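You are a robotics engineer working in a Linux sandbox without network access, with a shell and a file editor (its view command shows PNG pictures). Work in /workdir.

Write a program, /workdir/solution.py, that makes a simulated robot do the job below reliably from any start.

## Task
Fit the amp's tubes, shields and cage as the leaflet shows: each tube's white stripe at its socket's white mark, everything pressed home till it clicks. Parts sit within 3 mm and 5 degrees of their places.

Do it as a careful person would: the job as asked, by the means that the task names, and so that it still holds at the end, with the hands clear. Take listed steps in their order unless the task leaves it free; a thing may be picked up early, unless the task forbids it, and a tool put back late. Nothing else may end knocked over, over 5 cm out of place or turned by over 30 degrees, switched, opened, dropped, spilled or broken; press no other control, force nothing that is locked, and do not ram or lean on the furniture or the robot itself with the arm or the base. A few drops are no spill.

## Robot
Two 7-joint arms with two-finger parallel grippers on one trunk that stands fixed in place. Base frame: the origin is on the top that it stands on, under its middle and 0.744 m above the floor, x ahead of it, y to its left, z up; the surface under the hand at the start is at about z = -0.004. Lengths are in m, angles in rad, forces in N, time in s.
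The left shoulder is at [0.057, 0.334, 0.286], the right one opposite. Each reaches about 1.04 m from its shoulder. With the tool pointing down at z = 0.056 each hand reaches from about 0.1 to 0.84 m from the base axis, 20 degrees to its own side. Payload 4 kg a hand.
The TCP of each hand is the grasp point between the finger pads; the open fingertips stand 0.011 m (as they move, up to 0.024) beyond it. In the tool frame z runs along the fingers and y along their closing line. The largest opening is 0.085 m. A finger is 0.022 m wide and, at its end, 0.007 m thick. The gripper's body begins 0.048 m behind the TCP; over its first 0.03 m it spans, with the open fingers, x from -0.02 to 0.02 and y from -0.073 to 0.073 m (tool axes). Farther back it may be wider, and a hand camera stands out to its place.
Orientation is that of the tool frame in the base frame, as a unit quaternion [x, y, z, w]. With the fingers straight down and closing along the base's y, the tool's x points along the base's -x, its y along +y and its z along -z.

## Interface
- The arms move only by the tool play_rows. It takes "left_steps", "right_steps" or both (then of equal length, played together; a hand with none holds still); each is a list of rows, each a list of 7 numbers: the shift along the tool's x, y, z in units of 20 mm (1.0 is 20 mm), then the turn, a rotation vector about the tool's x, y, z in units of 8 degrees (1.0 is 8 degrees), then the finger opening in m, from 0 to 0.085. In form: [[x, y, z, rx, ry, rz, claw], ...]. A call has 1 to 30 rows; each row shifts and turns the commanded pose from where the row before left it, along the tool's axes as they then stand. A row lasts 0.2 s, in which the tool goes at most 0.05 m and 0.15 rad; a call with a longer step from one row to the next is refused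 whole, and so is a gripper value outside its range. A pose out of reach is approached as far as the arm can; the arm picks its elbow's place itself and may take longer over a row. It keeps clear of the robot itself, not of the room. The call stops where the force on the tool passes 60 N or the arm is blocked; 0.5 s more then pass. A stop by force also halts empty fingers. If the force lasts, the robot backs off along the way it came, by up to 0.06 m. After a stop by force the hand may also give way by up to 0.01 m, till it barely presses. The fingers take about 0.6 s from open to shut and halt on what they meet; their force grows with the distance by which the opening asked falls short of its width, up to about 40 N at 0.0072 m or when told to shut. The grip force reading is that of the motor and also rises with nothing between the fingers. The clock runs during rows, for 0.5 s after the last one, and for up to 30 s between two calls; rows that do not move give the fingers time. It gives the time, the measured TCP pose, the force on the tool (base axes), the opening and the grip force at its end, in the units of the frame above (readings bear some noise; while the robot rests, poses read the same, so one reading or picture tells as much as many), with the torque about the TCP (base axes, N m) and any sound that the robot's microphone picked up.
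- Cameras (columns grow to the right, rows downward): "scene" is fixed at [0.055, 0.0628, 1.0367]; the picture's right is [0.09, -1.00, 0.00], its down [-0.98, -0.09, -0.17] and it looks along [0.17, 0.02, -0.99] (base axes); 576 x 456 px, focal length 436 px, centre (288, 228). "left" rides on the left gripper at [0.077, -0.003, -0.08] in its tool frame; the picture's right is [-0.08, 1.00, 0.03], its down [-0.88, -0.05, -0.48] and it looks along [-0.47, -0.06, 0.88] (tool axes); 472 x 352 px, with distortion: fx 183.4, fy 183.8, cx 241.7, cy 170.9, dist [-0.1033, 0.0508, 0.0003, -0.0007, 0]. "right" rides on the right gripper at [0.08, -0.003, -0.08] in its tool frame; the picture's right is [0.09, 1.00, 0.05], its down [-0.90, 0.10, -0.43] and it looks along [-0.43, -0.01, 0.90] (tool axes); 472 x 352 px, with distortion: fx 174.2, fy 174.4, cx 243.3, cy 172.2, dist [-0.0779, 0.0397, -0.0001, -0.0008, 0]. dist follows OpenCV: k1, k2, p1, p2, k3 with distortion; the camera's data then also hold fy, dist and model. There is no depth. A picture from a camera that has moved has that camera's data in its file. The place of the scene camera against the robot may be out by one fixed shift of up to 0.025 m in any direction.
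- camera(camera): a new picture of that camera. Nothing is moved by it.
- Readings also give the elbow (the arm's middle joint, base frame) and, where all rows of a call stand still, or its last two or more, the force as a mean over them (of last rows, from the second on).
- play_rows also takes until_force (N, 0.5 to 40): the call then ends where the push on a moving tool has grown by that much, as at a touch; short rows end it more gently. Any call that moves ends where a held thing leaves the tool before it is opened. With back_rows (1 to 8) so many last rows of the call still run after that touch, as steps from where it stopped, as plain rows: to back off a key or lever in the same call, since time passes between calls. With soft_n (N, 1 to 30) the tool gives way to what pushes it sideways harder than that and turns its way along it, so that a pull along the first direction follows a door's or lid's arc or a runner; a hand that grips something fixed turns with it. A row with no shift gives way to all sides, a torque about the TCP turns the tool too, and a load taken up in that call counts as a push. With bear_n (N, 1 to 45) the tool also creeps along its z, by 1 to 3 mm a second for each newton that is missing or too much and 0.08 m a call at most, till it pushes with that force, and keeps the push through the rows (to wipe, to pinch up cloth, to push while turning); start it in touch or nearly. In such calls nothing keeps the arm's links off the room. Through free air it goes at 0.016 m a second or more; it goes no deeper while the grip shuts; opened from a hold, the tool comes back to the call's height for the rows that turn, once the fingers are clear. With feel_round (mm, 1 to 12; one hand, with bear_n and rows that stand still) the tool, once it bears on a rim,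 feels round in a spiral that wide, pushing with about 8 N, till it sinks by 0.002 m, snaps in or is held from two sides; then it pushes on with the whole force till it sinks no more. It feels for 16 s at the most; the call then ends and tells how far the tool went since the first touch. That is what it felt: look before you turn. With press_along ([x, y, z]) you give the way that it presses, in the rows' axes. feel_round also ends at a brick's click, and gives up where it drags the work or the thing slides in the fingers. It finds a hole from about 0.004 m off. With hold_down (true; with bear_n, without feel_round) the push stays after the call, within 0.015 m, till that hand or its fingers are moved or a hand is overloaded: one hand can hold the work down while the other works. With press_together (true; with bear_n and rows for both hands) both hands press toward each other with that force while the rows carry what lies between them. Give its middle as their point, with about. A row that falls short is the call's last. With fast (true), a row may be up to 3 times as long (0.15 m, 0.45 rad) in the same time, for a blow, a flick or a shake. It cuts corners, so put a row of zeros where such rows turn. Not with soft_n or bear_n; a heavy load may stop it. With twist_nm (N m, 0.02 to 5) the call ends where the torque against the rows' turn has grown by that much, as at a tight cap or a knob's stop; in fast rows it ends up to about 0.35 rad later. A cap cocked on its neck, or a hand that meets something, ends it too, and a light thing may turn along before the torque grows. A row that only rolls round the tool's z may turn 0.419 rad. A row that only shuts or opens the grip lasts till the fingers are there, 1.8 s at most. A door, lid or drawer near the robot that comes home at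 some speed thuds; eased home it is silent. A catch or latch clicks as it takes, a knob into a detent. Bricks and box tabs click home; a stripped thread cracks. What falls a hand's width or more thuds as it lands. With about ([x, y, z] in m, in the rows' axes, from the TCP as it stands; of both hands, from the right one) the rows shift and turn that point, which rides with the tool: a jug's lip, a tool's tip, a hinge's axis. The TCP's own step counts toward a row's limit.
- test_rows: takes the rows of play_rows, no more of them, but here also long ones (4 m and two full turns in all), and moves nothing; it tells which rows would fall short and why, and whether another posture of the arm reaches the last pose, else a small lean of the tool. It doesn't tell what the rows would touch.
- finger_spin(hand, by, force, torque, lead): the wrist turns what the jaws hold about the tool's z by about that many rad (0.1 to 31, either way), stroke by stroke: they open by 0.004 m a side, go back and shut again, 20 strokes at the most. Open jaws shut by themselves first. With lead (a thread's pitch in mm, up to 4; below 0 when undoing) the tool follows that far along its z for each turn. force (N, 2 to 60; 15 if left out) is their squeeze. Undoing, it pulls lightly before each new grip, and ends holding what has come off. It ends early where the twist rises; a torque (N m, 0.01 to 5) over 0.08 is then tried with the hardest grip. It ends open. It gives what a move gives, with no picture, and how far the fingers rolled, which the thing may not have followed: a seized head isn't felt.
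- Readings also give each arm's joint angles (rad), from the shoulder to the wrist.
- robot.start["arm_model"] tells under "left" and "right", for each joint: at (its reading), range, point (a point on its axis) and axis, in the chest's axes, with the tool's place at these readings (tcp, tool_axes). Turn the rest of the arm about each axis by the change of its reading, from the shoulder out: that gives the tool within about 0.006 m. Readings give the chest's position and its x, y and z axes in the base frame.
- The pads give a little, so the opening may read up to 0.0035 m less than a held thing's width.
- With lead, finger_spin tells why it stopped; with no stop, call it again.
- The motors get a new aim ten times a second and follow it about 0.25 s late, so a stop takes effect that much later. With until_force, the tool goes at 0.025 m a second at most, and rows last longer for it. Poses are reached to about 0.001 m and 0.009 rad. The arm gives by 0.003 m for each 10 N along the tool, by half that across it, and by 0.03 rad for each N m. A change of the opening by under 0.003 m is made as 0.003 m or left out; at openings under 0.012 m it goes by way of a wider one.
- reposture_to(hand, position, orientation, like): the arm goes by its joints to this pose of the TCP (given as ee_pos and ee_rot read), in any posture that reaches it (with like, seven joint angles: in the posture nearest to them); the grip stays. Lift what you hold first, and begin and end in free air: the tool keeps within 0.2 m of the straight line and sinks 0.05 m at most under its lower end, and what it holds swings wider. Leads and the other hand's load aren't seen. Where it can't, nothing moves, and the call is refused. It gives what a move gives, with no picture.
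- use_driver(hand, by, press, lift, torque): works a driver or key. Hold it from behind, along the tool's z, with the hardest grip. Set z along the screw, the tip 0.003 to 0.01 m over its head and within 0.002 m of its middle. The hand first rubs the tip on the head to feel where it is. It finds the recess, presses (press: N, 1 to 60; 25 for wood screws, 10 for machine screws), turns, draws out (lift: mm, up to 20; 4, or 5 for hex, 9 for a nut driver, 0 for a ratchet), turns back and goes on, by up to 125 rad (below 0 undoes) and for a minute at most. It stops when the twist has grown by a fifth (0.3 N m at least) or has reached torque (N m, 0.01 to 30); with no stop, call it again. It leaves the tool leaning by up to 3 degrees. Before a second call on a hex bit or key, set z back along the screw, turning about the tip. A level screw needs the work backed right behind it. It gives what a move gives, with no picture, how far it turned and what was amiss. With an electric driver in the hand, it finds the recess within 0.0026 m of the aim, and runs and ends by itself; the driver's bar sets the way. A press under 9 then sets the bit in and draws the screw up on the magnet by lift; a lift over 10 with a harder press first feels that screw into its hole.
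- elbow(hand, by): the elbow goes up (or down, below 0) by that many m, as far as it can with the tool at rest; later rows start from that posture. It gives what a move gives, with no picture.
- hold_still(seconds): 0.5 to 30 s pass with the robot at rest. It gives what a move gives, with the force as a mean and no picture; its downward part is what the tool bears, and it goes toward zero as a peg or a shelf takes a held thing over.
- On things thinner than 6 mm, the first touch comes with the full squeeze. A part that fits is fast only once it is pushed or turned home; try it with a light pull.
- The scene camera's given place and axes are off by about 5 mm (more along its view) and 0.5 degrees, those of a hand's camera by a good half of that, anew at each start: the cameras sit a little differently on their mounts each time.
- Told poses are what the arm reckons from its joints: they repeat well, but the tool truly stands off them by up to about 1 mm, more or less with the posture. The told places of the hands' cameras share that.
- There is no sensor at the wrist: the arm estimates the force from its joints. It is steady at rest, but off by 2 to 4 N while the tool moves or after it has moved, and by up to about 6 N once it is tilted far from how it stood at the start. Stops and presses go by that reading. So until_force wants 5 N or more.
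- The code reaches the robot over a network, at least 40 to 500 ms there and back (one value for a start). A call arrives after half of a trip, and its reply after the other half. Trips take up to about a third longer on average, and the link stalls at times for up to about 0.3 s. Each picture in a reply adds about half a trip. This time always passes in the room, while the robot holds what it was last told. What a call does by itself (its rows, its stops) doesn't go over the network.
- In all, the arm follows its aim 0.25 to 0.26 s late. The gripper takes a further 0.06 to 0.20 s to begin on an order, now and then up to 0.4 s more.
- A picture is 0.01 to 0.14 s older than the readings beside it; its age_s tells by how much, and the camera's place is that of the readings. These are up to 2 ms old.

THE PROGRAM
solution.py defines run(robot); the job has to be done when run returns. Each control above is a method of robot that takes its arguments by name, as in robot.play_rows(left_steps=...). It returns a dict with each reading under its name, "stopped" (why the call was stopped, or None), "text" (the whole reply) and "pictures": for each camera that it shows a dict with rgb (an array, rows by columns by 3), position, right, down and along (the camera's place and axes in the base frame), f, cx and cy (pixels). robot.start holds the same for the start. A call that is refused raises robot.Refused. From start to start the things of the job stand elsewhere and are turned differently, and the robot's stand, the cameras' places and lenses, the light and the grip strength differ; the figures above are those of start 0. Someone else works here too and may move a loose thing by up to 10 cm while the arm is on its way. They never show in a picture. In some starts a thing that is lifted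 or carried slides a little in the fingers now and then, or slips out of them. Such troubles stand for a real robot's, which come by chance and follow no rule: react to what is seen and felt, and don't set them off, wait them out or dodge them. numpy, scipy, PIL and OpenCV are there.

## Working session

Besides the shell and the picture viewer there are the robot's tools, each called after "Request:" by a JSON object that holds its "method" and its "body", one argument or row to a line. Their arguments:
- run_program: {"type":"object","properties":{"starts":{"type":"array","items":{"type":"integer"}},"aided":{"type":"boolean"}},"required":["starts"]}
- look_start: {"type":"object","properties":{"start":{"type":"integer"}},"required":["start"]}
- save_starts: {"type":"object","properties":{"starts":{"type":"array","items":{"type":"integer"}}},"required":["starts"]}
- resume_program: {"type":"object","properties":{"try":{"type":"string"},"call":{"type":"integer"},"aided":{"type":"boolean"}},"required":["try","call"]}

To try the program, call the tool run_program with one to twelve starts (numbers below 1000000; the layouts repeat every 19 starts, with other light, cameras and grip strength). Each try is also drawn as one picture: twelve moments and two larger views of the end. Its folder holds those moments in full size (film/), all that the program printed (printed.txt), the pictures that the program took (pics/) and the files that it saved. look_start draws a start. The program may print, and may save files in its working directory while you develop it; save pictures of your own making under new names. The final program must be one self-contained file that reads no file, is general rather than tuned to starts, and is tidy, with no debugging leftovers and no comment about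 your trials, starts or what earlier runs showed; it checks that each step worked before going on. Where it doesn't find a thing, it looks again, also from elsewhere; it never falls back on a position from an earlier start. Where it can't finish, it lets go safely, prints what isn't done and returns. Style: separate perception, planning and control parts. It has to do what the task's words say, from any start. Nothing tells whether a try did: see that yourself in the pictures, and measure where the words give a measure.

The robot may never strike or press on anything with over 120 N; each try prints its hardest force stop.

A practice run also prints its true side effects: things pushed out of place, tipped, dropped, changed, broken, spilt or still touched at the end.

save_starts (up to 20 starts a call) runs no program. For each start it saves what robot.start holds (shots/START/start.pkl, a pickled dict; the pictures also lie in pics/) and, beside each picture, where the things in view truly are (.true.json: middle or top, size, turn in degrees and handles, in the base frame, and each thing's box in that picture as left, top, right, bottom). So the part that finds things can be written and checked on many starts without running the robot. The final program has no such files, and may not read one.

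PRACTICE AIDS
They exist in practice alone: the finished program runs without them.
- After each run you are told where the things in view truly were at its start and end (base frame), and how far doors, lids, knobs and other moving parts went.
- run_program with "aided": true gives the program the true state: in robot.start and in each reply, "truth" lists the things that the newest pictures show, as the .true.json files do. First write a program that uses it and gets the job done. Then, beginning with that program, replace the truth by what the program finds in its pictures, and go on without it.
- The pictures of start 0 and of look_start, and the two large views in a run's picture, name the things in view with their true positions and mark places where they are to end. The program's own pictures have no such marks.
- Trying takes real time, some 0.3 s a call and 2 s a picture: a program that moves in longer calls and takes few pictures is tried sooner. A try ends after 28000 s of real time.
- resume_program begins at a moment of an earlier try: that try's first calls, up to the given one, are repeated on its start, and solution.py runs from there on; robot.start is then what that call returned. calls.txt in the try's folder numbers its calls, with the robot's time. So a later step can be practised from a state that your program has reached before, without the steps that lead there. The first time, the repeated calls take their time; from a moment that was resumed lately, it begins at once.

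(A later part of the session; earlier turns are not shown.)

```bash
cd /workdir && cat src/q_shove.py src/r_body.py src/s_scout.py
```

```text
# ======================================================================================
# Planning: making room to grasp a part
# ======================================================================================

HOLDER_LEEWAY = (0.038, np.radians(21))


@dataclass
class Shove:
    """A hand that slides a part, or else the holder, over the bench by a shift (x, y, angle)."""
    part: Part
    grasp: Grasp
    shift: np.ndarray
    motions: np.ndarray


def pressing_holds(part):
    """Fingertips that bear on a lying part from above; a round one they straddle."""
    if part.kind is CAGE:
        top = part.middle + EZ * (np.abs(part.frame[2, :3]) @ part.solid().half)
        for angle, pitch in grid(angles_to(180, 30), (0, 0.35, -0.35)):
            closing = heading(angle)
            if part.solid().distance(top + 0.042 * closing) < 0.003:
                for tool in jaws_at(top + EZ * 0.011 * abs(np.sin(pitch)), turn(closing * pitch) @ -EZ, closing, 0.07):
                    yield Grasp(tool, 0.07, 0.07, abs(pitch))
        return
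    down = axes_from(part.axis, -EZ)[:, 0]
    for height, roll, pitch in grid((0.0225, 0.038, 0.05), (0, 0.2, -0.2, 0.4, -0.4), (0, 0.3, -0.3, 0.6, -0.6)):
        across = turn(part.axis * roll) @ down
        tips = part.point(EZ * height) - across * (0.75 * part.radius + 0.011 * abs(np.sin(pitch)))
        forward, opening = np.cos(pitch) * across + np.sin(pitch) * part.axis, 1.3 * part.radius
        for tool in jaws_at(tips, forward, np.cross(across, part.axis), opening):
            yield Grasp(tool, opening, opening, 3 * abs(roll) + 2 * abs(pitch) + 20 * abs(height - 0.038))


def holder_grasps(holder, scale):
    width = 2 * scale * HOLDER[1, 1]
    for along, pitch in grid(np.linspace(-0.1, 0.1, 11), (0, 0.3, -0.3, 0.55, -0.55)):
        for tool in jaws_at(scale * np.array([along, 0, 0.013]), turn(EY * pitch) @ -EZ, EY, width):
            yield Grasp(holder @ tool, width + 0.016, width, 6 * abs(along) + abs(pitch))


def free_slides(balls, centre, shifts, solids):
    """Those of the shifts about a centre that run the balls into nothing, each with its motions."""
    stages = shifts[:, None] * np.linspace(0, 1, 9)[:, None]
    motions = np.tile(np.eye(4), stages.shape[:2] + (1, 1))
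    motions[..., :3, :3] = turn(stages.reshape(-1, 3) * EZ).reshape(stages.shape + (3,))
    motions[..., :3, 3] = stages * [1, 1, 0] + centre - motions[..., :3, :3] @ centre
    placed = place_balls(motions, balls)
    free = np.ones(len(shifts), bool)
    for solid in solids:
        gaps = gap_to_solids(placed, [solid], 0.01).reshape(stages.shape[:2])
        free &= gaps.min(1) >= min(gaps[0, 0] - 0.0005, 0.006)
    return list(zip(shifts[free], motions[free, 1:]))


def shifts_round(lengths, degrees, along):
    ways = grid(lengths, np.arctan2(along[1], along[0]) + angles_to(360, 22.5), np.radians(degrees))
    return np.unique((ways[:, :1] * heading(ways[:, 1]) + ways[:, 2:] * EZ).round(6), axis=0)


def rim_balls(solid):
    """Small balls along a box's edges."""
    points = carry(solid.frame, np.vstack([box_outline(sign * np.ones(3), -solid.half, solid.half, 0.04)
                                           for sign in (1, -1)]).reshape(-1, 3))
    return np.unique(np.column_stack([points, np.full(len(points), 0.001)]).round(5), axis=0)


def part_slides(part, solids):
    if part.kind is CAGE:
        balls, degrees = rim_balls(part.solid()), range(-120, 121, 30)
    else:
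        balls, degrees = part_balls(part) - [0, 0, 0, 0.002], range(-60, 61, 30)
    shifts = shifts_round((0, 0.015, 0.03, 0.05, 0.08, 0.12, 0.17), degrees, part.axis)
    ends = part.middle + shifts
    in_reach = (ends[:, 0] > min(0.12, part.middle[0])) & (np.abs(ends[:, 1]) < max(0.42, abs(part.middle[1])))
    return free_slides(balls, part.middle, shifts[in_reach & shifts.any(1)], solids)


def holder_slides(bench, part, so_far):
    if bench.holder is None or bench.holder_solids()[0].distance(part.middle) > 0.1:
        return []
    shifts = shifts_round((0, 0.018, 0.036), range(-20, 21, 10), bench.holder[:3, 0])
    total = shifts + so_far
    allowed = (np.hypot(*total.T[:2]) < HOLDER_LEEWAY[0]) & (np.abs(total[:, 2]) < HOLDER_LEEWAY[1]) & shifts.any(1)
    rest = replace(bench, holder=None, loose=[part for part in bench.loose if not bench.in_holder(part)])
    outline = block(bench.holder, *bench.amp.scale * (HOLDER_PAD + [(0, 0, 0.008), (0, 0, 0.012)]))
    return free_slides(rim_balls(outline), bench.holder[:3, 3], shifts[allowed], room(rest, 0) + rest.solids())


def plan_shove(part, bench, stances, holder_shift):
    """The first step of the least sliding of the holder and of the part that makes it easy to grasp."""
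    def cost(shift):
        return 0.8 + 20 * np.hypot(*shift[:2]) + abs(shift[2])

    easy = [grasp.moved(inverse(part.frame)) for grasp in grasps_of(part)
            if grasp.cost < 1.7 and grasp.opening > grasp.width + 0.015]
    easy = list({tuple(grasp.tool[:3, :3].round(2).ravel()): grasp
                 for grasp in sorted(easy, key=lambda grasp: -grasp.cost)}.values())
    index = bench.loose.index(part)
    queue = [(0.0, None, None)] + [(cost(shift), (shift, motions), None)
                                   for shift, motions in holder_slides(bench, part, holder_shift)]
    for _ in range(2500):
        if not queue:
            break
        so_far, holder_slide, part_slide = queue.pop(min(range(len(queue)), key=lambda i: queue[i][0]))
        after = bench if holder_slide is None else bench.with_holder_moved(holder_slide[1][-1])
        moved = after.loose[index]
        solids = room(after, 0) + after.solids(moved)
        if part_slide is None and abs(moved.axis[2]) < 0.5:
            queue += [(so_far + 0.8 + cost(way[0]), holder_slide, way) for way in part_slides(moved, solids)]
        frame = moved.frame if part_slide is None else part_slide[1][-1] @ moved.frame
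        if not so_far or not plan_grasp([grasp.moved(frame) for grasp in easy], stances, solids, least=0.0025):
            continue
        shoves = []
        if holder_slide is not None:
            grasps = list(holder_grasps(bench.holder, bench.amp.scale))
            others = room(bench, 0) + replace(bench, holder=None).solids()
            shoves.append(Shove(None, plan_grasp(grasps, stances, others, holder_slide[1], 0.002), *holder_slide))
        if part_slide is not None:
            shoves.append(Shove(part, plan_grasp(list(pressing_holds(moved)), stances, solids, part_slide[1]), *part_slide))
        if all(shove.grasp for shove in shoves):
            DEBUG["shoves"] = shoves, _  # DEV
            return shoves[0]
    return None
# ======================================================================================
# Control: the robot
# ======================================================================================

class Setback(Exception):
    """A step did not work; the caller may look again and repeat it."""


class NoWay(Setback):
    """An arm finds no way to a pose. It has met nothing."""


class Body:
    """The robot's readings and its basic moves."""

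    def __init__(self, robot):
        self.robot, self.readings = robot, dict(robot.start)
        chest = pose(self.readings["chest position"], np.array(self.readings["chest axes"]).T)
        self.arms = {hand: Arm(self.readings["arm_model"][hand], chest) for hand in HANDS}
        self.cameras = {hand: inverse(self.tool(hand)) @ View(self.readings["pictures"][hand], hand).told
                        for hand in HANDS}
        self.mounts = {camera: np.zeros(6) for camera in HANDS + ("scene",)}
        self.aims = {hand: self.tool(hand) for hand in HANDS}
        self.openings = {hand: OPEN for hand in HANDS}
        self.loads = {hand: NO_BALLS for hand in HANDS}
        self.has_clicked = False
        self.attempt = 0

    def variation(self, size):
        """A level shift that is new at each repeated attempt, so that things are seen from elsewhere."""
        return size * min(self.attempt, 1) * heading(2.4 * self.attempt)

    def choose(self, plans):
        """The best of the plans, or at a repeated attempt one of the next best; None if there are none."""
        return ([None] + list(islice(plans, self.attempt % 4 + 1)))[-1]

    def tool(self, hand):
        return pose(self.readings[hand + "_ee_pos"], Rotation.from_quat(self.readings[hand + "_ee_rot"]).as_matrix())

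    def posture(self, hand):
        return np.array(self.readings[hand + "_joint angles"])

    def width(self, hand):
        return float(np.clip(self.readings[hand + "_width"], 0, OPEN))

    def force(self, hand):
        return np.array(self.readings[hand + "_ft_force"])

    def stance(self, hand):
        return Stance(self.arms[hand], self.cameras[hand], self.posture(hand), self.width(hand), self.loads[hand])

    def stances(self, hands):
        return {hand: self.stance(hand) for hand in hands}

    def mover(self, hand, solids):
        return Mover(self.stance(hand), self.stance(other(hand)), solids)

    def _take_in(self, reply):
        self.readings.update(reply)
        self.has_clicked |= "snap" in str(reply.get("heard"))
        return reply["stopped"]

    def picture(self, camera):
        data = self.robot.camera(camera=camera)["pictures"][camera]
        view = View(data, camera, self.mounts[camera])
        view.tools = {hand: self.tool(hand) for hand in HANDS}
        view.blockers = np.vstack([replace(self.stance(hand), load=NO_BALLS).balls() for hand in HANDS])
        return view

    def play(self, hand, aims, **options):
        """Leads the tool through the poses, one a row. Tells why it stopped early, if it did."""
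        for first in range(0, len(aims), 30):
            rows, before = [], self.aims[hand]
            for aim in aims[first:first + 30]:
                step, before = inverse(before) @ aim, aim
                rows.append([*(step[:3, 3] / 0.02).tolist(), *(np.degrees(rotvec(step[:3, :3])) / 8).tolist(),
                             float(self.openings[hand])])
            stopped = self._take_in(self.robot.play_rows(**{hand + "_steps": rows}, **options))
            self.aims[hand] = self.tool(hand) if stopped else before
            if stopped:
                return stopped
        return None

    def glide(self, hand, target, step=0.025, swing=0.12, **options):
        return self.play(hand, interpolate(self.aims[hand], target, step, swing), **options)

    def shift(self, hand, way, step=0.025):
        return self.glide(hand, pose(way) @ self.aims[hand], step)

    def back_off(self, hand):
        return self.glide(hand, self.aims[hand] @ pose(EZ * -0.065), 0.012)

    def grip(self, hand, opening):
        self.openings[hand] = float(np.clip(opening, 0, OPEN))
        self.play(hand, [self.aims[hand]] * 2)
        return self.width(hand)

    def travel(self, hand, tool, posture, solids):
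        """Goes by the joints to a tool pose along a clear route."""
        route = self.mover(hand, solids).route(posture)
        if route is None:
            raise NoWay(f"there is no clear route for the {hand} arm")
        for like in route[:-1]:
            self._swing(hand, like)
        self._swing(hand, route[-1], tool)

    def _swing(self, hand, like, aim=None, halvings=3):
        """One straight move of the joints; in halves where the arm won't take it whole."""
        aim = self.arms[hand].forward(like)[2][0] if aim is None else aim
        try:
            stopped = self._take_in(self.robot.reposture_to(
                hand=hand, position=aim[:3, 3].tolist(), like=like.tolist(),
                orientation=Rotation.from_matrix(aim[:3, :3]).as_quat().tolist()))
        except self.robot.Refused as refusal:
            note("refused", hand=hand, a=self.posture(hand), b=like)  # DEV
            if not halvings:
                raise NoWay(f"the {hand} arm refused a move: {refusal}") from None
            self._swing(hand, (self.posture(hand) + like) / 2, None, halvings - 1)
            self._swing(hand, like, aim, halvings - 1)
            return
        self.aims[hand] = self.tool(hand) if stopped else aim
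        if stopped:
            raise Setback(f"the {hand} arm was stopped: {stopped}")
        if np.abs(self.posture(hand) - like).max() > 0.6:
            raise NoWay(f"the {hand} arm took another posture than planned")
# ======================================================================================
# Control: looking about
# ======================================================================================

# Where along the row of sockets to look, from which azimuth and elevation, and the camera's rolls.
CALIBRATION_VIEWS = [(0.03, 115, 48, range(0, 360, 30)), (0.06, 180, 62, range(0, 360, 30)),
                     (-0.06, 180, 62, range(0, 360, 30)), (0.02, 180, 80, (0, 15, -15)),
                     (0, 180, 85, (90, 75, 105)), (-0.02, 180, 80, (180, 165, 195))]


def overhead(distance):
    """Camera offsets: straight above if the arm gets there, else leaning."""
    return [distance * EZ, (distance + 0.04) * EZ] + [
        distance * bearing(azimuth, np.radians(elevation)) / np.sin(np.radians(elevation))
        for elevation in (70, 50) for azimuth in angles_to(360, 90)]


def aslant(distance, azimuth, elevation):
    """Camera offsets near a bearing, which is given in degrees."""
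    return [(distance + more) * bearing(np.radians(azimuth + aside), np.radians(elevation + higher))
            for more, higher in ((0, 0), (0.03, 12)) for aside in (0, 25, -25)]


def azimuth_of(way):
    return np.degrees(np.arctan2(way[1], way[0]))


def hands_for(point):
    """Both hands, the nearer first."""
    return HANDS if point[1] > 0 else HANDS[::-1]


class Scout:
    """Takes the hands about the bench, and keeps what their cameras have found."""

    def __init__(self, body):
        self.body, self.bench = body, None
        self.is_surveyed = False

    def solids(self, without=None, headroom=0.04):
        return unknown_room() if self.bench is None else room(self.bench, headroom) + self.bench.solids(without)

    def travel(self, hand, tool, posture):
        self.body.travel(hand, tool, posture, self.solids())

    def look(self, hand, target, offsets, headroom=0.04, rolls=range(0, 360, 30)):
        """A list with the picture of a target from one of the offsets, empty if the hand gets to none."""
        body, solids = self.body, self.solids(headroom=headroom)
        for tool, posture in body.mover(hand, solids).viewpoints(np.asarray(target, float), offsets, rolls)[:3]:
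            try:
                body.travel(hand, tool, posture, solids)
            except NoWay:
                continue
            return [body.picture(hand)]
        return []

    def park(self, hand):
        place = np.array([0.38, 0.4 if hand == "left" else -0.4, 0.36])
        if np.linalg.norm(self.body.tool(hand)[:3, 3] - place) < 0.01:
            return
        mover = self.body.mover(hand, self.solids())
        tools = [pose(place, DOWN) @ spin(angle) for angle in angles_to(360, 90)]
        for (posture, _), tool in sorted(((reachable(mover, [tool]), tool) for tool in tools), key=lambda o: o[0][1]):
            if posture is not None:
                with suppress(NoWay):
                    return self.travel(hand, tool, posture)
        raise NoWay(f"the {hand} arm can't get out of the way")

    def find_amp(self):
        """Finds the amp and the leaflet, and calibrates the hand cameras on the sockets."""
        self.bench, views, amp = None, [], None
        for hand in HANDS:
            self.park(hand)
        for hand, y in (("left", 0.0), ("left", 0.15), ("right", -0.15), ("right", 0.0)):
            self.park(other(hand))
            views += self.look(hand, (0.4, y, 0.05) + self.body.variation(0.03), aslant(0.42, 180, 75))
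            if (amp := spot_amp(views[-1:])) is not None:
                break
        else:
            raise Setback("the amp is not in sight")
        for hand, side in zip(HANDS, (1, -1)):
            self.park(other(hand))
            for y, azimuth in ((0.05, 180), (0.22, 170)):
                target = amp.point([0.2, side * y, 0.1]) + self.body.variation(0.03)
                views += self.look(hand, target, aslant(0.42, side * azimuth, 55))
        if (leaflet := find_leaflet(views, amp)) is None:
            raise Setback("the leaflet is not in sight")
        self.bench, close = Bench(amp, leaflet), []
        for hand, side in (("right", -1), ("left", 1)):
            self.park(other(hand))
            for y, azimuth, elevation, rolls in CALIBRATION_VIEWS:
                offsets = [distance * bearing(np.radians(side * azimuth), np.radians(elevation))
                           for distance in (0.17, 0.195, 0.22)]
                close += self.look(hand, amp.point([0, side * y, SOCKET_TOP]), offsets, 0.105, rolls)
        if (amp := calibrate(close, amp, self.body.mounts)) is None:
            raise Setback("the sockets are not seen well enough")
        self.bench = Bench(amp, find_leaflet(views, amp) or leaflet)
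        note("amp", amp=amp, leaflet=self.bench.leaflet, views=views + close, mounts=self.body.mounts, support=DEBUG["leaflet"])  # DEV

    def survey(self, wanted):
        """Looks over the whole bench for the wanted parts, and again from other places if one is missing."""
        bench, views = self.bench, []
        for shift in (0.0, 0.065):
            places = grid(np.arange(0.13, 0.6, 0.13) - shift, np.arange(-0.35, 0.43, 0.14) - shift, [bench.amp.bench])
            places += EY * bench.amp.frame[1, 3] / 2 + self.body.variation(0.03)
            places = [place for place in places if bench.leaflet.distance(place + 0.05 * EZ) > 0]
            for hand in HANDS:
                self.park(other(hand))
                for place in sorted((p for p in places if hands_for(p)[0] == hand), key=lambda p: abs(p[1])):
                    views += self.look(hand, place, overhead(0.26), 0.115)
            bench.locate_holder(views)
            if bench.holder is not None and wanted[0].is_tube:
                views += self.look_at_holder()
            bench.survey(views, wanted)
            note("survey", bench=bench, views=views, wanted=wanted, found=[(p.kind.name, round(p.score, 2), p.middle) for p in bench.loose])  # DEV
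            if len(bench.loose) == len(wanted):
                break
        self.is_surveyed = True

    def look_at_holder(self):
        holder, views = self.bench.holder, []
        hand = hands_for(holder[:3, 3])[0]
        self.park(other(hand))
        for azimuth, x in ((90, 0.05), (90, -0.05), (-90, 0)):
            offsets = aslant(0.25, azimuth_of(holder[:3, 0]) + azimuth, 48)
            views += self.look(hand, carry(holder, [x, 0, 0.05]), offsets, 0.115)
        return views

    def examine(self, part):
        """Fits a loose part anew from close by, and finds which end is its top."""
        bench, views = self.bench, []
        distance = 0.21 if part.kind is CAGE else 0.17
        azimuths = azimuth_of(part.axis) + np.array((0, 180, 90) if part.kind is SHIELD else (45, 165, 285))
        for hand in hands_for(part.middle):
            self.park(other(hand))
            for offsets in [overhead(distance)] + [aslant(distance, azimuth, 52) for azimuth in azimuths]:
                views += self.look(hand, part.middle + self.body.variation(0.015), offsets)
            if len(views) > 2:
                break
        found = refine(part, views, bench.screens(part))
        note("examine", part=part, found=found, views=views, screens=bench.screens(part), score=found.score, shift=found.middle - part.middle, ends=None if part.kind.is_tube else DEBUG.get("ends"))  # DEV
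        if found.score < FOUND:
            raise Setback(f"the {part.kind.name} is not where it was expected")
        part.frame, part.score = found.frame, found.score
        bench.refit_near(part, views)

    def confirm(self, part, hand):
        """A last look before a hand closes in, since someone may have moved the part."""
        view = self.body.picture(hand)
        seen = best_fit([part], [view], self.bench.screens(part), 0.004)
        note("confirm", part=part, found=seen, views=[view], score=seen.score, shift=seen.middle - part.middle)  # DEV
        if seen.score < 0.3 * part.score or np.linalg.norm(seen.middle - part.middle) > 0.004:
            raise Setback(f"the {part.kind.name} has moved")

    def look_at_seat(self, hand, seat):
        """Views of a seat from the amp's front. They also show if the amp has shifted."""
        bench, views = self.bench, []
        for aside in (-30, 30):
            offsets = aslant(0.24 if seat.kind is CAGE else 0.18, azimuth_of(-bench.amp.frame[:3, 0]) + aside, 48)
            views += self.look(hand, seat.point(EZ * 0.03), offsets)
        views += self.look(hand, bench.amp.point([0, 0, SOCKET_TOP]), overhead(0.25))
        return views
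```

```bash
cd /workdir && cat src/t_hands.py src/u_job.py; cat dev/mk.sh; cat dev/lg.sh; cat dev/util.py
```

```text
# ======================================================================================
# Control: handling the parts
# ======================================================================================

EASY_GRASP = 2.5
SLIDE = 0.0015


class Handler:
    """Picks, passes and seats one part at a time. `held` is given in the tool frame of `hand`."""

    def __init__(self, body, scout):
        self.body, self.scout = body, scout
        self.hand = self.held = self.held_depth = None
        self.holder_shift = np.zeros(3)

    def hold(self, hand, part):
        self.hand, self.held = hand, part
        self.body.loads = {name: part_balls(part) if name == hand else NO_BALLS for name in HANDS}

    def let_go(self, play):
        """Opens the holding hand a little and draws it back along its fingers."""
        body, hand = self.body, self.hand
        body.grip(hand, body.width(hand) + play)
        self.hold(None, None)
        body.back_off(hand)

    def reach_in(self, hand, grasp):
        """Moves the open jaws from the approach round a thing and shuts them; backs out if that fails."""
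        body = self.body
        stopped = (body.glide(hand, grasp.approach)
                   or body.glide(hand, grasp.tool @ pose(EZ * -0.05))
                   or body.glide(hand, grasp.tool, 0.004, until_force=9))
        short = -(inverse(grasp.tool) @ body.tool(hand))[2, 3]
        note("reach", hand=hand, stopped=stopped, short=short, force=body.force(hand))  # DEV
        if not stopped or short < 0.005:
            width = body.grip(hand, 0)
            note("shut", hand=hand, width=width, expected=grasp.width, force=body.force(hand))  # DEV
            if max(grasp.width - 0.0045, EMPTY) < width < grasp.width + 0.004:
                return
        body.grip(hand, grasp.opening)
        body.glide(hand, grasp.approach, 0.012)
        raise Setback(f"the {hand} hand did not get its grip")

    # ---- from the bench

    def grasp_for(self, part):
        return plan_grasp(grasps_of(part), self.body.stances(hands_for(part.middle)), self.scout.solids(part, 0))

    def go_to(self, grasp):
        self.scout.park(other(grasp.hand))
        self.body.grip(grasp.hand, grasp.opening)
        self.scout.travel(grasp.hand, grasp.approach, grasp.posture)

    def pick(self, kind):
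        """Lifts the handiest loose part of a kind, after making room round it if need be."""
        body, scout = self.body, self.scout
        choices = {part: self.grasp_for(part) for part in scout.bench.loose if part.kind is kind}
        if not choices:
            raise Setback(f"no {kind.name} is in sight")
        part = min(choices, key=lambda p: (choices[p].cost if choices[p] else 9) - 3 * p.score)
        for shoves in range(5):
            scout.examine(part)
            grasp = self.grasp_for(part)
            note("grasp", grasp=grasp, cost=grasp and grasp.cost, bench=scout.bench, part=part)  # DEV
            if grasp is not None and grasp.cost < EASY_GRASP + 0.4 * shoves:
                break
            shove = plan_shove(part, scout.bench, body.stances(hands_for(part.middle)), self.holder_shift)
            if shove is None:
                break
            self.shove(shove)
            grasp = None
        if grasp is None:
            raise Setback(f"there is no room to grasp the {kind.name}")
        self.go_to(grasp)
        scout.confirm(part, grasp.hand)
        self.reach_in(grasp.hand, grasp)
        scout.bench.loose.remove(part)
        self.hold(grasp.hand, part.moved(inverse(body.aims[grasp.hand])))
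        if stopped := body.glide(grasp.hand, pose(EZ * 0.07) @ grasp.tool, 0.012):
            raise Setback(f"lifting the {kind.name} was stopped: {stopped}")

    def shove(self, shove):
        """Slides the holder in the jaws, or a part under the fingertips."""
        body, bench, grasp, hand = self.body, self.scout.bench, shove.grasp, shove.grasp.hand
        self.go_to(grasp)
        if shove.part is None:
            self.reach_in(hand, grasp)
        else:
            self.scout.confirm(shove.part, hand)
            body.glide(hand, pose(EZ * 0.012) @ grasp.tool, 0.012)
            touched = body.glide(hand, pose(EZ * -0.012) @ grasp.tool, 0.002, until_force=6)
            note("touch", stopped=touched, height=body.tool(hand)[2, 3] - grasp.tool[2, 3], force=body.force(hand))  # DEV
            if not touched:
                body.back_off(hand)
                raise Setback(f"the fingertips missed the {shove.part.kind.name}")
            body.shift(hand, EZ * -0.003)
        start, aim = body.tool(hand), body.aims[hand]
        stations = [aim] + [motion @ aim for motion in shove.motions]
        stopped = (  # DEV
        body.play(hand, [step for a, b in zip(stations, stations[1:]) for step in interpolate(a, b, 0.004, 0.05)],
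                  until_force=22)
        )  # DEV
        motion = on_level(body.tool(hand) @ inverse(start), start[:3, 3])
        note("shove", what=shove.part and shove.part.kind.name, plan=shove.shift, stopped=stopped, force=body.force(hand), went=body.tool(hand)[:3, 3] - start[:3, 3], views=[body.picture(hand)])  # DEV
        if shove.part is None:
            body.grip(hand, grasp.opening)
            self.holder_shift += carry(motion, bench.holder[:3, 3]) - bench.holder[:3, 3] + rotvec(motion[:3, :3])
            bench.move_holder(motion)
        else:
            body.shift(hand, EZ * 0.018, 0.004)
            shove.part.frame = motion @ shove.part.frame
        body.back_off(hand)

    # ---- between the hands

    def hand_over(self):
        """Passes the held part to the other hand, which takes it by its top."""
        body, scout, giver, taker = self.body, self.scout, self.hand, other(self.hand)
        name = self.held.kind.name
        scout.park(taker)
        body.grip(taker, OPEN)
        offer = body.choose(plan_handovers(self.held, body.stance(giver), body.stance(taker), scout.solids(),
                                           scout.bench.amp.bench))
        if offer is None:
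            raise Setback("the hands find no place to meet")
        scout.travel(giver, *offer)
        part = self.held.moved(body.tool(giver))
        round_axis = axes_from(part.axis, body.tool(giver)[:3, 2]) * (0.24 if part.kind is CAGE else 0.17)
        views = []
        for sign in (1, -1):
            bearings = np.radians(grid((35, 50, 65), (60 * sign, 90 * sign, 30 * sign)))
            views += scout.look(taker, part.middle, [round_axis @ bearing(around, up) for up, around in bearings])
        self.refit_held(views + [body.picture(giver)])
        part = self.held.moved(body.tool(giver))
        grasp = plan_receipt(part, body.stance(giver), body.stance(taker), scout.solids())
        if grasp is None:
            raise Setback(f"the {taker} hand can't get at the top of the {name}")
        scout.travel(taker, grasp.approach, grasp.posture)
        self.refit_held(views + [body.picture(hand) for hand in HANDS])
        offered = self.held.moved(body.tool(giver))
        body.grip(taker, grasp.opening)
        self.reach_in(taker, grasp.moved(offered.frame @ inverse(part.frame)))
        self.let_go(0.018)
        self.hold(taker, offered.moved(inverse(body.aims[taker])))
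        scout.park(giver)

    def refit_held(self, views):
        found = fit_held(self.held, [view.seen_from(self.hand) for view in views])
        note("offer", hand=self.hand, part=self.held, found=found, views=views, score=found.score, shift=found.middle - self.held.middle)  # DEV
        if found.score < 0.12:
            raise Setback(f"the {found.kind.name} is not seen in the hand")
        self.hold(self.hand, found)

    def inspect(self):
        """Turns the held part before the other hand's camera to measure how it is held."""
        body, scout, hand, watcher = self.body, self.scout, self.hand, other(self.hand)
        kind = self.held.kind
        scout.park(watcher)
        body.grip(watcher, OPEN)
        showing = body.choose(plan_showings(self.held, body.stance(hand), body.stance(watcher), scout.solids(),
                                            scout.bench.amp.bench))
        if showing is None:
            raise Setback(f"there is no room to look at the {kind.name}")
        tool, posture, way, viewpoint = showing
        scout.travel(hand, tool, posture)
        scout.travel(watcher, *viewpoint)
        before, views = body.picture(hand), []
        for angle in angles_to(360, 40 if kind.is_tube else 60):
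            if stopped := body.glide(hand, tool @ spin(way * angle), swing=0.25):
                raise Setback(f"turning the {kind.name} was stopped: {stopped}")
            views.append(body.picture(watcher).seen_from(hand))
        after = body.picture(hand)
        raw = [copy(v) for v in views]  # DEV
        found = fit_held(self.held, views)
        stripe = stripe_angle(found, views) if kind.is_tube else np.pi
        note("inspect", hand=hand, part=self.held, found=found, views=raw + [before, after], score=found.score, foot=found.frame[:3, 3], axis=found.axis, stripe=stripe, ev=DEBUG.get("stripe"), depths=[apparent_depth(found, hand, v) - found.middle[2] for v in (before, after)], at=tool[:3, 3])  # DEV
        if found.score < 0.2 or stripe is None:
            raise Setback(f"the {kind.name} is not seen well in the hand")
        self.hold(hand, replace(found, frame=found.frame @ spin(stripe - np.pi)))
        self.held_depth = apparent_depth(self.held, hand, before)
        self.check_hold(after)
        scout.park(watcher)

    def check_hold(self, view):
        note("hold", part=self.held, hand=self.hand, views=[view], slid=apparent_depth(self.held, self.hand, view) - self.held_depth)  # DEV
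        if abs(apparent_depth(self.held, self.hand, view) - self.held_depth) > SLIDE:
            raise Setback(f"the {self.held.kind.name} has slid in the fingers")

    # ---- onto the amp

    def insert(self, seat):
        """Lowers the held part onto its seat, presses it home and lets go."""
        body, scout, hand, kind = self.body, self.scout, self.hand, seat.kind
        turns = angles_to(360, {SHIELD: 30, CAGE: 180}.get(kind, 360))
        rise = 0.03 + max((part.length for part in scout.bench.covered_by(seat)), default=0.03)
        placing = plan_placing(self.held, [seat.frame @ spin(angle) for angle in turns], rise,
                               body.mover(hand, scout.solids()))
        if placing is None:
            raise Setback(f"the {hand} arm can't reach the seat of the {kind.name}")
        tool, posture = placing
        scout.travel(hand, pose(EZ * rise) @ tool, posture)
        view = body.picture(hand)
        self.check_hold(view)
        if kind.is_tube:
            offset = socket_offset(view, scout.bench.amp, len(scout.bench.seated))
            note("hover", hand=hand, part=self.held, views=[view], seat=seat, offset=offset, expect=self.held.moved(body.tool(hand)).middle)  # DEV
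            if offset is None:
                raise Setback("the sockets are not where they were")
            tool = pose(offset) @ tool
        body.has_clicked = False
        try:
            tool = self.lower(tool)
        except Setback:
            body.glide(hand, pose(EZ * rise) @ tool, 0.01)
            raise
        self.press(hand, tool[2, 3] - 0.0025, 44)
        regrasp, held = Grasp(body.aims[hand], body.width(hand) + 0.009, body.width(hand)), self.held
        self.let_go(0.009)
        if not body.has_clicked:
            self.press_top(hand, seat)
        if not body.has_clicked:
            body.grip(hand, regrasp.opening)
            self.reach_in(hand, regrasp)
            self.hold(hand, held)
            body.glide(hand, pose(EZ * rise) @ tool, 0.01)
            raise Setback(f"the {kind.name} did not click home")
        scout.bench.seated.append(seat)
        body.grip(hand, OPEN)

    def lower(self, tool):
        """Feels the way down to a tool pose, trying spots round it. Gives the pose at which the part went in."""
        body, hand, kind = self.body, self.hand, self.held.kind
        for spot in [np.zeros(3), *0.0018 * heading(angles_to(360, 60))]:
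            aim = pose(spot) @ tool
            body.glide(hand, pose(EZ * (body.aims[hand][2, 3] - tool[2, 3])) @ aim)
            if not body.glide(hand, pose(EZ * 0.018) @ aim, 0.004, until_force=7):
                self.check_hold(body.picture(hand))
                body.glide(hand, pose(EZ * -0.002) @ aim, 0.003, until_force=7)
            height = body.tool(hand)[2, 3] - tool[2, 3]
            note("lower", spot=spot, height=height, force=body.force(hand), click=body.has_clicked, off=body.tool(hand)[:3, 3] - aim[:3, 3])  # DEV
            if body.has_clicked or height < kind.lead_in:
                return aim
            body.glide(hand, pose(EZ * max(height + 0.004, 0.019)) @ aim, 0.01)
            self.check_hold(body.picture(hand))
        raise Setback(f"the {kind.name} does not go onto its seat")

    def press(self, hand, lowest, hardest):
        """Pushes down harder step by step, giving way sideways, until something clicks; then eases off."""
        body = self.body
        for _ in range(16):
            force = body.force(hand)
            if body.has_clicked or force[2] > hardest or body.tool(hand)[2, 3] < lowest:
                break
            body.shift(hand, 0.00012 * force * [1, 1, 0] - 0.002 * EZ)
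        note("pressed", steps=_, click=body.has_clicked, force=force, over=body.tool(hand)[2, 3] - lowest)  # DEV
        body.shift(hand, EZ * max(body.tool(hand)[2, 3] - body.aims[hand][2, 3], 0))

    def press_top(self, hand, seat):
        """Presses a part that stands loose on its seat with the fingertips, which can't slip on it."""
        body = self.body
        opening = 2 * seat.kind.top_radius * seat.scale - 0.021
        top = seat.point(EZ * seat.kind.length) + EZ * fingertip(opening)
        tool = pose(top, axes_from(-EZ, body.tool(hand)[:3, 0]))
        body.grip(hand, opening)
        body.glide(hand, pose(EZ * 0.02) @ tool)
        if body.glide(hand, pose(EZ * -0.008) @ tool, 0.003, until_force=7):
            self.press(hand, top[2] - 0.006, 48)
        body.back_off(hand)

    def put_down(self):
        """Sets the held part down where there is room."""
        body, scout, hand = self.body, self.scout, self.hand
        scout.park(other(hand))
        place = body.choose(plan_put_downs(self.held, scout.bench, body.stance(hand), body.stance(other(hand))))
        if place is None:
            raise Setback(f"there is no room to put the {self.held.kind.name} down")
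        tool, posture = place
        scout.travel(hand, pose(EZ * 0.07) @ tool, posture)
        body.glide(hand, pose(EZ * -0.008) @ tool, 0.003, until_force=6)
        self.let_go(0.014)

    def recover(self):
        """After a setback: finds out if the part is still held, and opens the hands that are empty."""
        body = self.body
        if self.hand is not None and body.grip(self.hand, 0) < EMPTY:
            print(f"The {self.held.kind.name} has slipped out of the {self.hand} hand.")
            self.hold(None, None)
        if self.hand is None:
            self.scout.is_surveyed = False
        for hand in HANDS:
            if hand != self.hand:
                with suppress(Setback):
                    self.scout.park(hand)
                    body.grip(hand, OPEN)
# ======================================================================================
# The job
# ======================================================================================

class Job:
    """Takes the leaflet's steps in order, and repeats what does not work."""

    def __init__(self, robot):
        self.body = Body(robot)
        self.scout = Scout(self.body)
        self.handler = Handler(self.body, self.scout)
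        self.steps = list(STEPS)

    def persist(self, action, tries):
        """Repeats an action until it goes through. Tells if it did."""
        for attempt in range(tries):
            self.body.attempt = attempt
            checkpoint(self)  # DEV
            try:
                action()
                return True
            except Setback as setback:
                print(f"Setback: {setback}.")
                note("setback", text=str(setback))  # DEV
                self.handler.recover()
        return False

    def seat(self, step):
        kind, place = step
        amp = self.scout.bench.amp
        return Part(kind, amp.scale, pose(amp.point(place), amp.frame[:3, :3]))

    def fit_next(self):
        """Carries the next step on from wherever it stands."""
        scout, handler = self.scout, self.handler
        wanted = [kind for kind, _ in self.steps]
        if handler.held is None:
            if not scout.is_surveyed:
                scout.survey(wanted)
            handler.pick(wanted[0])
        if not is_top_hold(handler.held):
            handler.hand_over()
        handler.inspect()
        handler.insert(self.seat(self.steps[0]))

    def verify(self):
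        """Looks whether the part that clicked last sits as it should."""
        scout, bench = self.scout, self.scout.bench
        seat = bench.seated[-1]
        hand = min(HANDS, key=lambda h: np.linalg.norm(self.body.tool(h)[:3, 3] - seat.middle))
        views = scout.look_at_seat(hand, seat)
        found = fit_part(seat, [slide(0.003 * way) for way in (EX, EY, 2 * EZ)], views, bench.screens(seat))
        stripe = stripe_angle(found, views[:2], bench.screens(seat)) if seat.kind.is_tube else None
        note("verify", part=seat, found=found, views=views, bench=bench, score=found.score, shift=found.middle - seat.middle, stripe=stripe and np.degrees(stripe) - 180, seat=seat.middle)  # DEV

    def clear_hands(self):
        for hand in HANDS:
            self.scout.park(hand)

    def work(self):
        if self.scout.bench is not None or self.persist(self.scout.find_amp, 4):
            while self.steps and self.persist(self.fit_next, 6):
                self.steps.pop(0)
                self.persist(self.verify, 2)
        if self.handler.held is not None:
            self.persist(self.handler.put_down, 4)
        self.persist(self.clear_hands, 3)
        if self.steps:
            print("Not fitted:", ", ".join(kind.name for kind, _ in self.steps))
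        else:
            print("All parts have clicked home.")


def run(robot):
    Job(robot).work()
#!/bin/bash
# dev build: dev/sol.py = all sources; solution.py = harness. optional arg: checkpoint to resume from
cd /workdir; for f in src/*.py; do cat $f; echo; echo; done > dev/sol.py; python3 -m py_compile dev/sol.py
if [ -n "$1" ]; then sed "s|^RESUME=None|RESUME='/workdir/$1'|" dev/harness.py > solution.py; else cp dev/harness.py solution.py; fi
#!/bin/bash
# lg.sh run [grep pattern] [width]
grep -E "${2:-.}" /workdir/runs/$1/log.txt | sed -E 's/stopped=stopped in row ([0-9]*)[^=]*got/stop\1/; s/ cpu[0-9]+ r[0-9]+//; s/stopped=None //; s/sounds=\(\) ?//; s/ +/ /g' | cut -c1-${3:-200}
import os; os.environ["OMP_NUM_THREADS"]=os.environ["OPENBLAS_NUM_THREADS"]="1"
import sys, json, glob, pickle, os
for f in sorted(glob.glob('/workdir/src/*.py')):
    exec(compile(open(f).read(),f,'exec'),globals())
np.set_printoptions(precision=4,suppress=True,linewidth=170)
def load(p):
    d=json.load(open(p[:-4]+'.json')); d['rgb']=cv2.imread(p)[:,:,::-1]
    return View(d,p.split('_')[-1][:-4])
def tri(obs):
    A=np.zeros((3,3));b=np.zeros(3)
    for v,px in obs:
        r=v.rays([px])[0]; M=np.eye(3)-np.outer(r,r); A+=M; b+=M@v.eye
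    return np.linalg.solve(A,b)
def save(n,im): cv2.imwrite(f'/workdir/v/{n}.png',np.clip(im,0,255).astype(np.uint8)[...,::-1] if im.ndim==3 else np.clip(im,0,255).astype(np.uint8))
def tile(ims,cols):
    ims=[np.dstack([i]*3) if i.ndim==2 else i for i in ims]
    h=max(i.shape[0] for i in ims); w=max(i.shape[1] for i in ims)
    ims=[np.pad(i,((0,h-i.shape[0]),(0,w-i.shape[1]),(0,0))) for i in ims]
    while len(ims)%cols: ims.append(np.zeros_like(ims[0]))
    return np.vstack([np.hstack(ims[i:i+cols]) for i in range(0,len(ims),cols)])
DATA=sorted(glob.glob('/workdir/runs/009_*/views.pkl')+glob.glob('/workdir/runs/01[01]_*/views.pkl'),key=lambda p:int(p.split('start')[1].split('/')[0]))
def mkview(d):
    v=View.__new__(View); v.__dict__.update({k:x for k,x in d.items() if k in('camera','tools','blockers','rgb','told','mount','focal','centre','dist')}); v.drift=0; return v
def num(p): return int(p.split('start')[1].split('/')[0])
def data(p):
    if isinstance(p,int): p=[q for q in DATA if num(q)==p][0]
    T,out=pickle.load(open(p,'rb'))
    return T,[(t,mkview(d)) for t,d in out]
def label(im,t): im=np.ascontiguousarray(np.clip(im,0,255).astype(np.uint8)); cv2.putText(im,str(t),(2,12),0,.42,(255,255,0),1); return im
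def cdata(n):
    T,vs=data(n); f,s,m=pickle.load(open('/workdir/dev/cal.pkl','rb'))[n]
    for t,v in vs: v.mount=m[v.camera]
    return T,vs,Amp(f,s)
NUMS=[num(p) for p in DATA]
KN={'preamp tube':PREAMP,'power tube':POWER,'rectifier tube':RECTIFIER,'tube shield':SHIELD,'tube cage':CAGE}
def draw(v,pts,centre,r,size=300,col=(0,255,0)):
    px=v.project(np.asarray(centre,float)); k=size/2/r
    M=np.array([[k,0,size/2-px[0]*k],[0,k,size/2-px[1]*k]])
    im=cv2.warpAffine(np.clip(v.tone*110,0,255).astype(np.uint8),M,(size,size),flags=cv2.INTER_CUBIC)
    for q in v.project(np.reshape(pts,(-1,3))):
        x,y=np.rint(M@[*q,1]).astype(int)
        if 0<=x<size and 0<=y<size: im[y,x]=col
    return im
def drawpart(v,p,size=300,zoom=.75):
    return draw(v,carry(p.frame,part_outline(p,carry(inverse(p.frame),v.eye))),p.middle,v.focal[0]*p.length*zoom*(1.3 if p.kind is CAGE else 1)/np.linalg.norm(v.eye-p.middle),size)
WANT=[PREAMP,PREAMP,POWER,RECTIFIER,SHIELD,SHIELD,CAGE]
def true_leaflet(T):
    t=T['leaflet'][0]; k=t['size'][0]/.412; L=pose([*t['centre'][:2],t['foot_top_z'][0]])@spin(np.radians(t['yaw']+90))
    return block(L@pose([-.095*k,0,0],turn(EY*.524)),(-.002,-.208*k,0),(.16,.208*k,.305*k))
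def drawplan(plan,parts,solids=(),k=1):
    im=cv2.resize(np.clip(plan.tone*110,0,255).astype(np.uint8)[::-1,::-1],None,fx=k,fy=k,interpolation=cv2.INTER_CUBIC)
    px=lambda p:tuple(np.rint((((plan.sheet[-1,-1]-p)/plan.STEP)[[1,0]]+.5)*k-.5).astype(int).tolist())
    for p in parts:
        cv2.line(im,px(p.frame[:3,3]),px(p.frame[:3,3]+p.axis*p.length),(0,255,0)); cv2.circle(im,px(p.frame[:3,3]),2,(0,255,0))
        cv2.putText(im,f'{p.kind.name[:3]}{p.score*100:.0f}',px(p.middle),0,.35,(255,255,0))
    for s in solids:
        c=carry(s.frame,heading(np.arange(0,6.3,.3))*s.half[0]) if s.is_round else carry(s.frame,np.array([(1,1,0),(1,-1,0),(-1,-1,0),(-1,1,0)])*s.half)
        cv2.polylines(im,[np.array([px(q) for q in c])],True,(0,255,255))
    return im
import types
_m=types.ModuleType('sol'); _m.__dict__.update(globals()); sys.modules['sol']=_m
def N(run,i):
    return pickle.load(open(glob.glob(f'/workdir/runs/{run}/n/{i:03d}_*.pkl')[0],'rb'))
def notes(pat,tag):
    for p in sorted(glob.glob(f'/workdir/runs/{pat}/n/*_{tag}.pkl')):
        yield p.split('/')[3]+'/'+p.split('/')[-1][:3],pickle.load(open(p,'rb'))
class _R:
    def __init__(s,n): s.start=pickle.load(open(f'/workdir/shots/{n}/start.pkl','rb'))
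def mkjob(n):
    j=Job(_R(n)); j.bench=pickle.load(open(f'/workdir/dev/bench_{n}.pkl','rb')); return j
def schem(b,extra=(),k=560,lines=()):
    im=np.full((int(.72*k),int(.95*k),3),40,np.uint8)
    px=lambda p:(int((.5-p[1])*k),int((.7-p[0])*k))
    def poly(s,col):
        c=carry(s.frame,grid((-1,1),(-1,1),(-1,1))*s.half) if not(s.is_round and s.frame[2,2]>.9) else carry(s.frame,heading(np.arange(0,6.3,.3))*s.half[0])
        cv2.polylines(im,[cv2.convexHull(np.array([px(q) for q in c]))],True,col)
    for s in b.amp.solids()+[b.leaflet]+trunk_solids()[:3]+b.holder_solids()[:1]+b.clutter: poly(s,(150,150,150))
    for p,col in [(p,{PREAMP:(255,160,0),POWER:(0,200,255),RECTIFIER:(255,50,50)}.get(p.kind,(255,255,255))) for p in b.loose]+[(p,(0,255,0)) for p in extra]:
        poly(p.solid(),col); cv2.circle(im,px(p.frame[:3,3]),3,col,-1)
    for a,c in lines: cv2.arrowedLine(im,px(a),px(c),(255,0,255))
    return im
```

```bash
cd /workdir && cat dev/harness.py; cat dev/rep.py; ls runs | tail -30; ls dev; cat dev/s3.py; cat dev/t_hover.py
```

```text
import os; os.environ["OMP_NUM_THREADS"]=os.environ["OPENBLAS_NUM_THREADS"]="1"
import sys, pickle, time, copy, importlib.util, shutil, glob
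shutil.copy('/workdir/dev/sol.py','sol_copy.py')
spec=importlib.util.spec_from_file_location('sol','sol_copy.py'); sol=importlib.util.module_from_spec(spec); sys.modules['sol']=sol; spec.loader.exec_module(sol)
import numpy as np, cv2
cv2.setNumThreads(1)
np.set_printoptions(precision=4,suppress=True,linewidth=250)
sol.View.__getstate__=lambda s:{k:v for k,v in s.__dict__.items() if k not in('tone','robot_range')}
sol.Kind.__reduce__=lambda k:{'preamp tube':'PREAMP','power tube':'POWER','rectifier':'RECTIFIER','shield':'SHIELD','cage':'CAGE'}[k.name]
RESUME=None
class Spy:
    def __init__(s,r): s.r=r; s.n=0; s.start=r.start; s.Refused=r.Refused; s.t=0; s.truth=None
    def __getattr__(s,name):
        f=getattr(s.r,name)
        def call(**k):
            out=f(**k); s.n+=1; s.t=out.get('t',s.t)
            if out.get('truth'): s.truth=out['truth']
            if out.get('heard') or (out.get('stopped') and 'until_force' not in k): sol.note('event',call=name,heard=out.get('heard'),stopped=out.get('stopped'),L=out.get('left_ee_pos'),R=out.get('right_ee_pos'))
            return out
        return call
def run(robot):
    spy=Spy(robot); log=open('log.txt','w'); count=[0]; t0=time.time(); os.makedirs('n',exist_ok=True)
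    def short(v):
        if isinstance(v,float): return f'{v:.4g}'
        if isinstance(v,(list,tuple)): return '('+' '.join(map(short,v))+')'
        return str(v)
    def note(tag,**k):
        count[0]+=1
        big=('views','bench','part','found','screens','amp','leaflet','grasp','wanted','seat_part','mounts')
        s=' '.join(f'{a}={short(b)}' for a,b in k.items() if not isinstance(b,(sol.Part,sol.Bench)) and (a not in big or a=='found'))
        if spy.truth and 'views' in k and 'part' in k:
            key=k['part'].kind.name.split()[0]; k['truth']=spy.truth
            s+=' TRUTH '+str([(t['centre'],t['yaw'],t['tilt']) for t in spy.truth if key in t['name'] or (tag=='verify' and 'chassis' in t['name'])])
        log.write(f"{count[0]} c{spy.n} t{spy.t:.0f} cpu{time.process_time():.0f} r{time.time()-t0:.0f} {tag} {k['part'].kind.name if 'part' in k else ''} {s}\n"); log.flush()
        if 'views' in k or 'bench' in k: pickle.dump(k,open(f'n/{count[0]:03d}_{tag}.pkl','wb'))
    def checkpoint(job):
        job.body.robot=None; job.body.readings.pop('pictures',None); pickle.dump(job,open(f'n/ck_{spy.n}.pkl','wb')); job.body.robot=spy; note('checkpoint')
    sol.note,sol.checkpoint=note,checkpoint
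    if RESUME:
        job=pickle.load(open(RESUME,'rb')); job.body.robot=spy; spy.n=int(RESUME.split('_')[-1][:-4])
    else: job=sol.Job(spy)
    job.work()
def rep(f,*pairs):
    p='/workdir/src/'+f+'.py'; s=open(p).read()
    for a,b in zip(pairs[::2],pairs[1::2]):
        assert s.count(a)==1,(f,s.count(a),a); s=s.replace(a,b)
    open(p,'w').write(s)
def between(f,a,b,new):
    p='/workdir/src/'+f+'.py'; s=open(p).read(); i=s.index(a); j=s.index(b,i+1) if b else len(s)
    open(p,'w').write(s[:i]+new+s[j:])
010_start5
010_start6
010_start7
010_start8
010_start9
011_start14
011_start15
011_start16
011_start17
011_start18
011_start20
011_start22
011_start28
012_start0
013_start0
014_start0
015_start0
016_start0
016_start7
017_start0
017_start7
017_start8
018_start0
019_start0
020_start0
020_start12
020_start4
020_start5
020_start7
020_start9
__pycache__
bench_0.pkl
bench_1.pkl
bench_10.pkl
bench_11.pkl
bench_12.pkl
bench_13.pkl
bench_14.pkl
bench_15.pkl
bench_16.pkl
bench_17.pkl
bench_18.pkl
bench_2.pkl
bench_20.pkl
bench_22.pkl
bench_28.pkl
bench_3.pkl
bench_4.pkl
bench_5.pkl
bench_6.pkl
bench_7.pkl
bench_8.pkl
bench_9.pkl
cal.pkl
e1.py
e2.py
e3.py
exp_base.py
fit.txt
fits.pkl
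harness.py
lg.sh
m1.py
m10.py
m11.py
m12.py
m13.py
m14.py
m15.py
m16.py
m17.py
m2.py
m3.py
m4.py
m5.py
m6.py
m7.py
m8.py
m9.py
mk.sh
mkbench.py
mont.py
plans.pkl
rep.py
s1.py
s2.py
s3.py
s4.py
s5.py
sheet.py
sol.py
sur.pkl
t_arm.py
t_cal.py
t_fit.py
t_hover.py
t_job_old.py
t_leaf.py
t_pick.py
t_show.py
t_slide.py
t_stripe.py
t_sur.py
t_watch.py
util.py
__name__='x'
exec(open('/workdir/dev/t_slide.py').read())
out=[]
for g in groups(sys.argv[1]):
    k=g[0]; f=k['found']; h=k['hand']
    V=[v.seen_from(h) for v in k['views'][-2:]+[x['views'][0] for x in g[2:5]]]
    s=f"{k['name'][9:]} {f.kind.name[:3]} "
    for v in V[1:]:
        d=slid_by(f,V[0],v); m=DEBUG['slid']; i=m.argmax(); rest=np.delete(m,np.arange(max(i-5,0),min(i+6,len(m)))).max()
        s+=f"{d*1000:.1f}({m.max():.2f}/{rest:.2f}) ".replace('0.','.').replace('-.0(','0(').replace(' .0(',' 0(')
    out.append(s)
for a in range(0,len(out),2): print(' | '.join(x.ljust(75) for x in out[a:a+2]))
exec(open('/workdir/dev/util.py').read())
def row_outline(amp, seated, eye):
    pieces=[]
    for y in SOCKET_Y:
        foot=amp.scale*np.array([0,y,0])
        if all(p.solid().distance(carry(amp.frame,foot+EZ*0.08))>0 for p in seated):
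            pieces.append(foot+drum_outline(eye-foot,amp.scale*0.066,amp.scale*SOCKET_TOP,amp.scale*SOCKET_RADIUS,rims=(False,True)))
    for p in seated:
        local=inverse(amp.frame)@p.frame
        if all(q is p or q.kind.is_tube or q.solid().distance(p.middle)>0 for q in seated):
            pieces.append(carry(local,part_outline(p,carry(inverse(local),eye))))
    return np.vstack(pieces)
ims=[]
for run in sorted(glob.glob('/workdir/runs/'+sys.argv[1])):
    run=run.split('/')[-1]
    if not glob.glob(f'/workdir/runs/{run}/n/*_amp.pkl'): continue
    amp=next(notes(run,'amp'))[1]['amp']
    seats=[]
    for name,k in notes(run,'hover'):
        seat=k['seat']; v=k['views'][0]; h=k['hand']; held=k['part'].moved(v.tools[h])
        idx=int(np.argmin([np.linalg.norm(amp.point(p)-seat.frame[:3,3])+(kk is not seat.kind) for kk,p in STEPS]))
        seated=[Part(kk,amp.scale,pose(amp.point(p),amp.frame[:3,:3])) for kk,p in STEPS[:idx]]
        fr,sup=fit_outline(partial(row_outline,amp,seated),amp.frame,[slide(EX*.004),slide(EY*.004)],[v],[held.solid()])
        s=''
        if idx<4:
            for i in (0,1,3):
                if i>=idx and (px:=sight_socket(v,amp,i,.005)) is not None:
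                    r=v.rays([px])[0]; p=v.eye+r*(amp.socket(i)[2]-v.eye[2])/r[2]; s+=f' s{i} {np.round((p-amp.socket(i))[:2]*1000,1)}'
        T=k.get('truth',[]); key=seat.kind.name.split()[0]
        t=[t for t in T if key in t['name']]; ch=[t for t in T if 'chassis' in t['name']]
        e=''
        if t:
            t=min(t,key=lambda t:np.linalg.norm(np.array(t['centre'])-held.middle)); e='held true-est %s'%np.round((t['centre']-held.middle)[:2]*1000,1)
        if ch: e+=' chassis local %s'%np.round(carry(inverse(amp.frame),ch[0]['centre'])[:2]/amp.scale*1000,1)
        print(name,seat.kind.name[:6],h,'shift',np.round((fr-amp.frame)[:2,3]*1000,1),'sup %.2f'%sup,s,e)
        ims.append(draw(v,carry(fr,row_outline(amp,seated,carry(inverse(fr),v.eye))),seat.frame[:3,3],110,330))
save('hover',tile(ims[:15],5))
```

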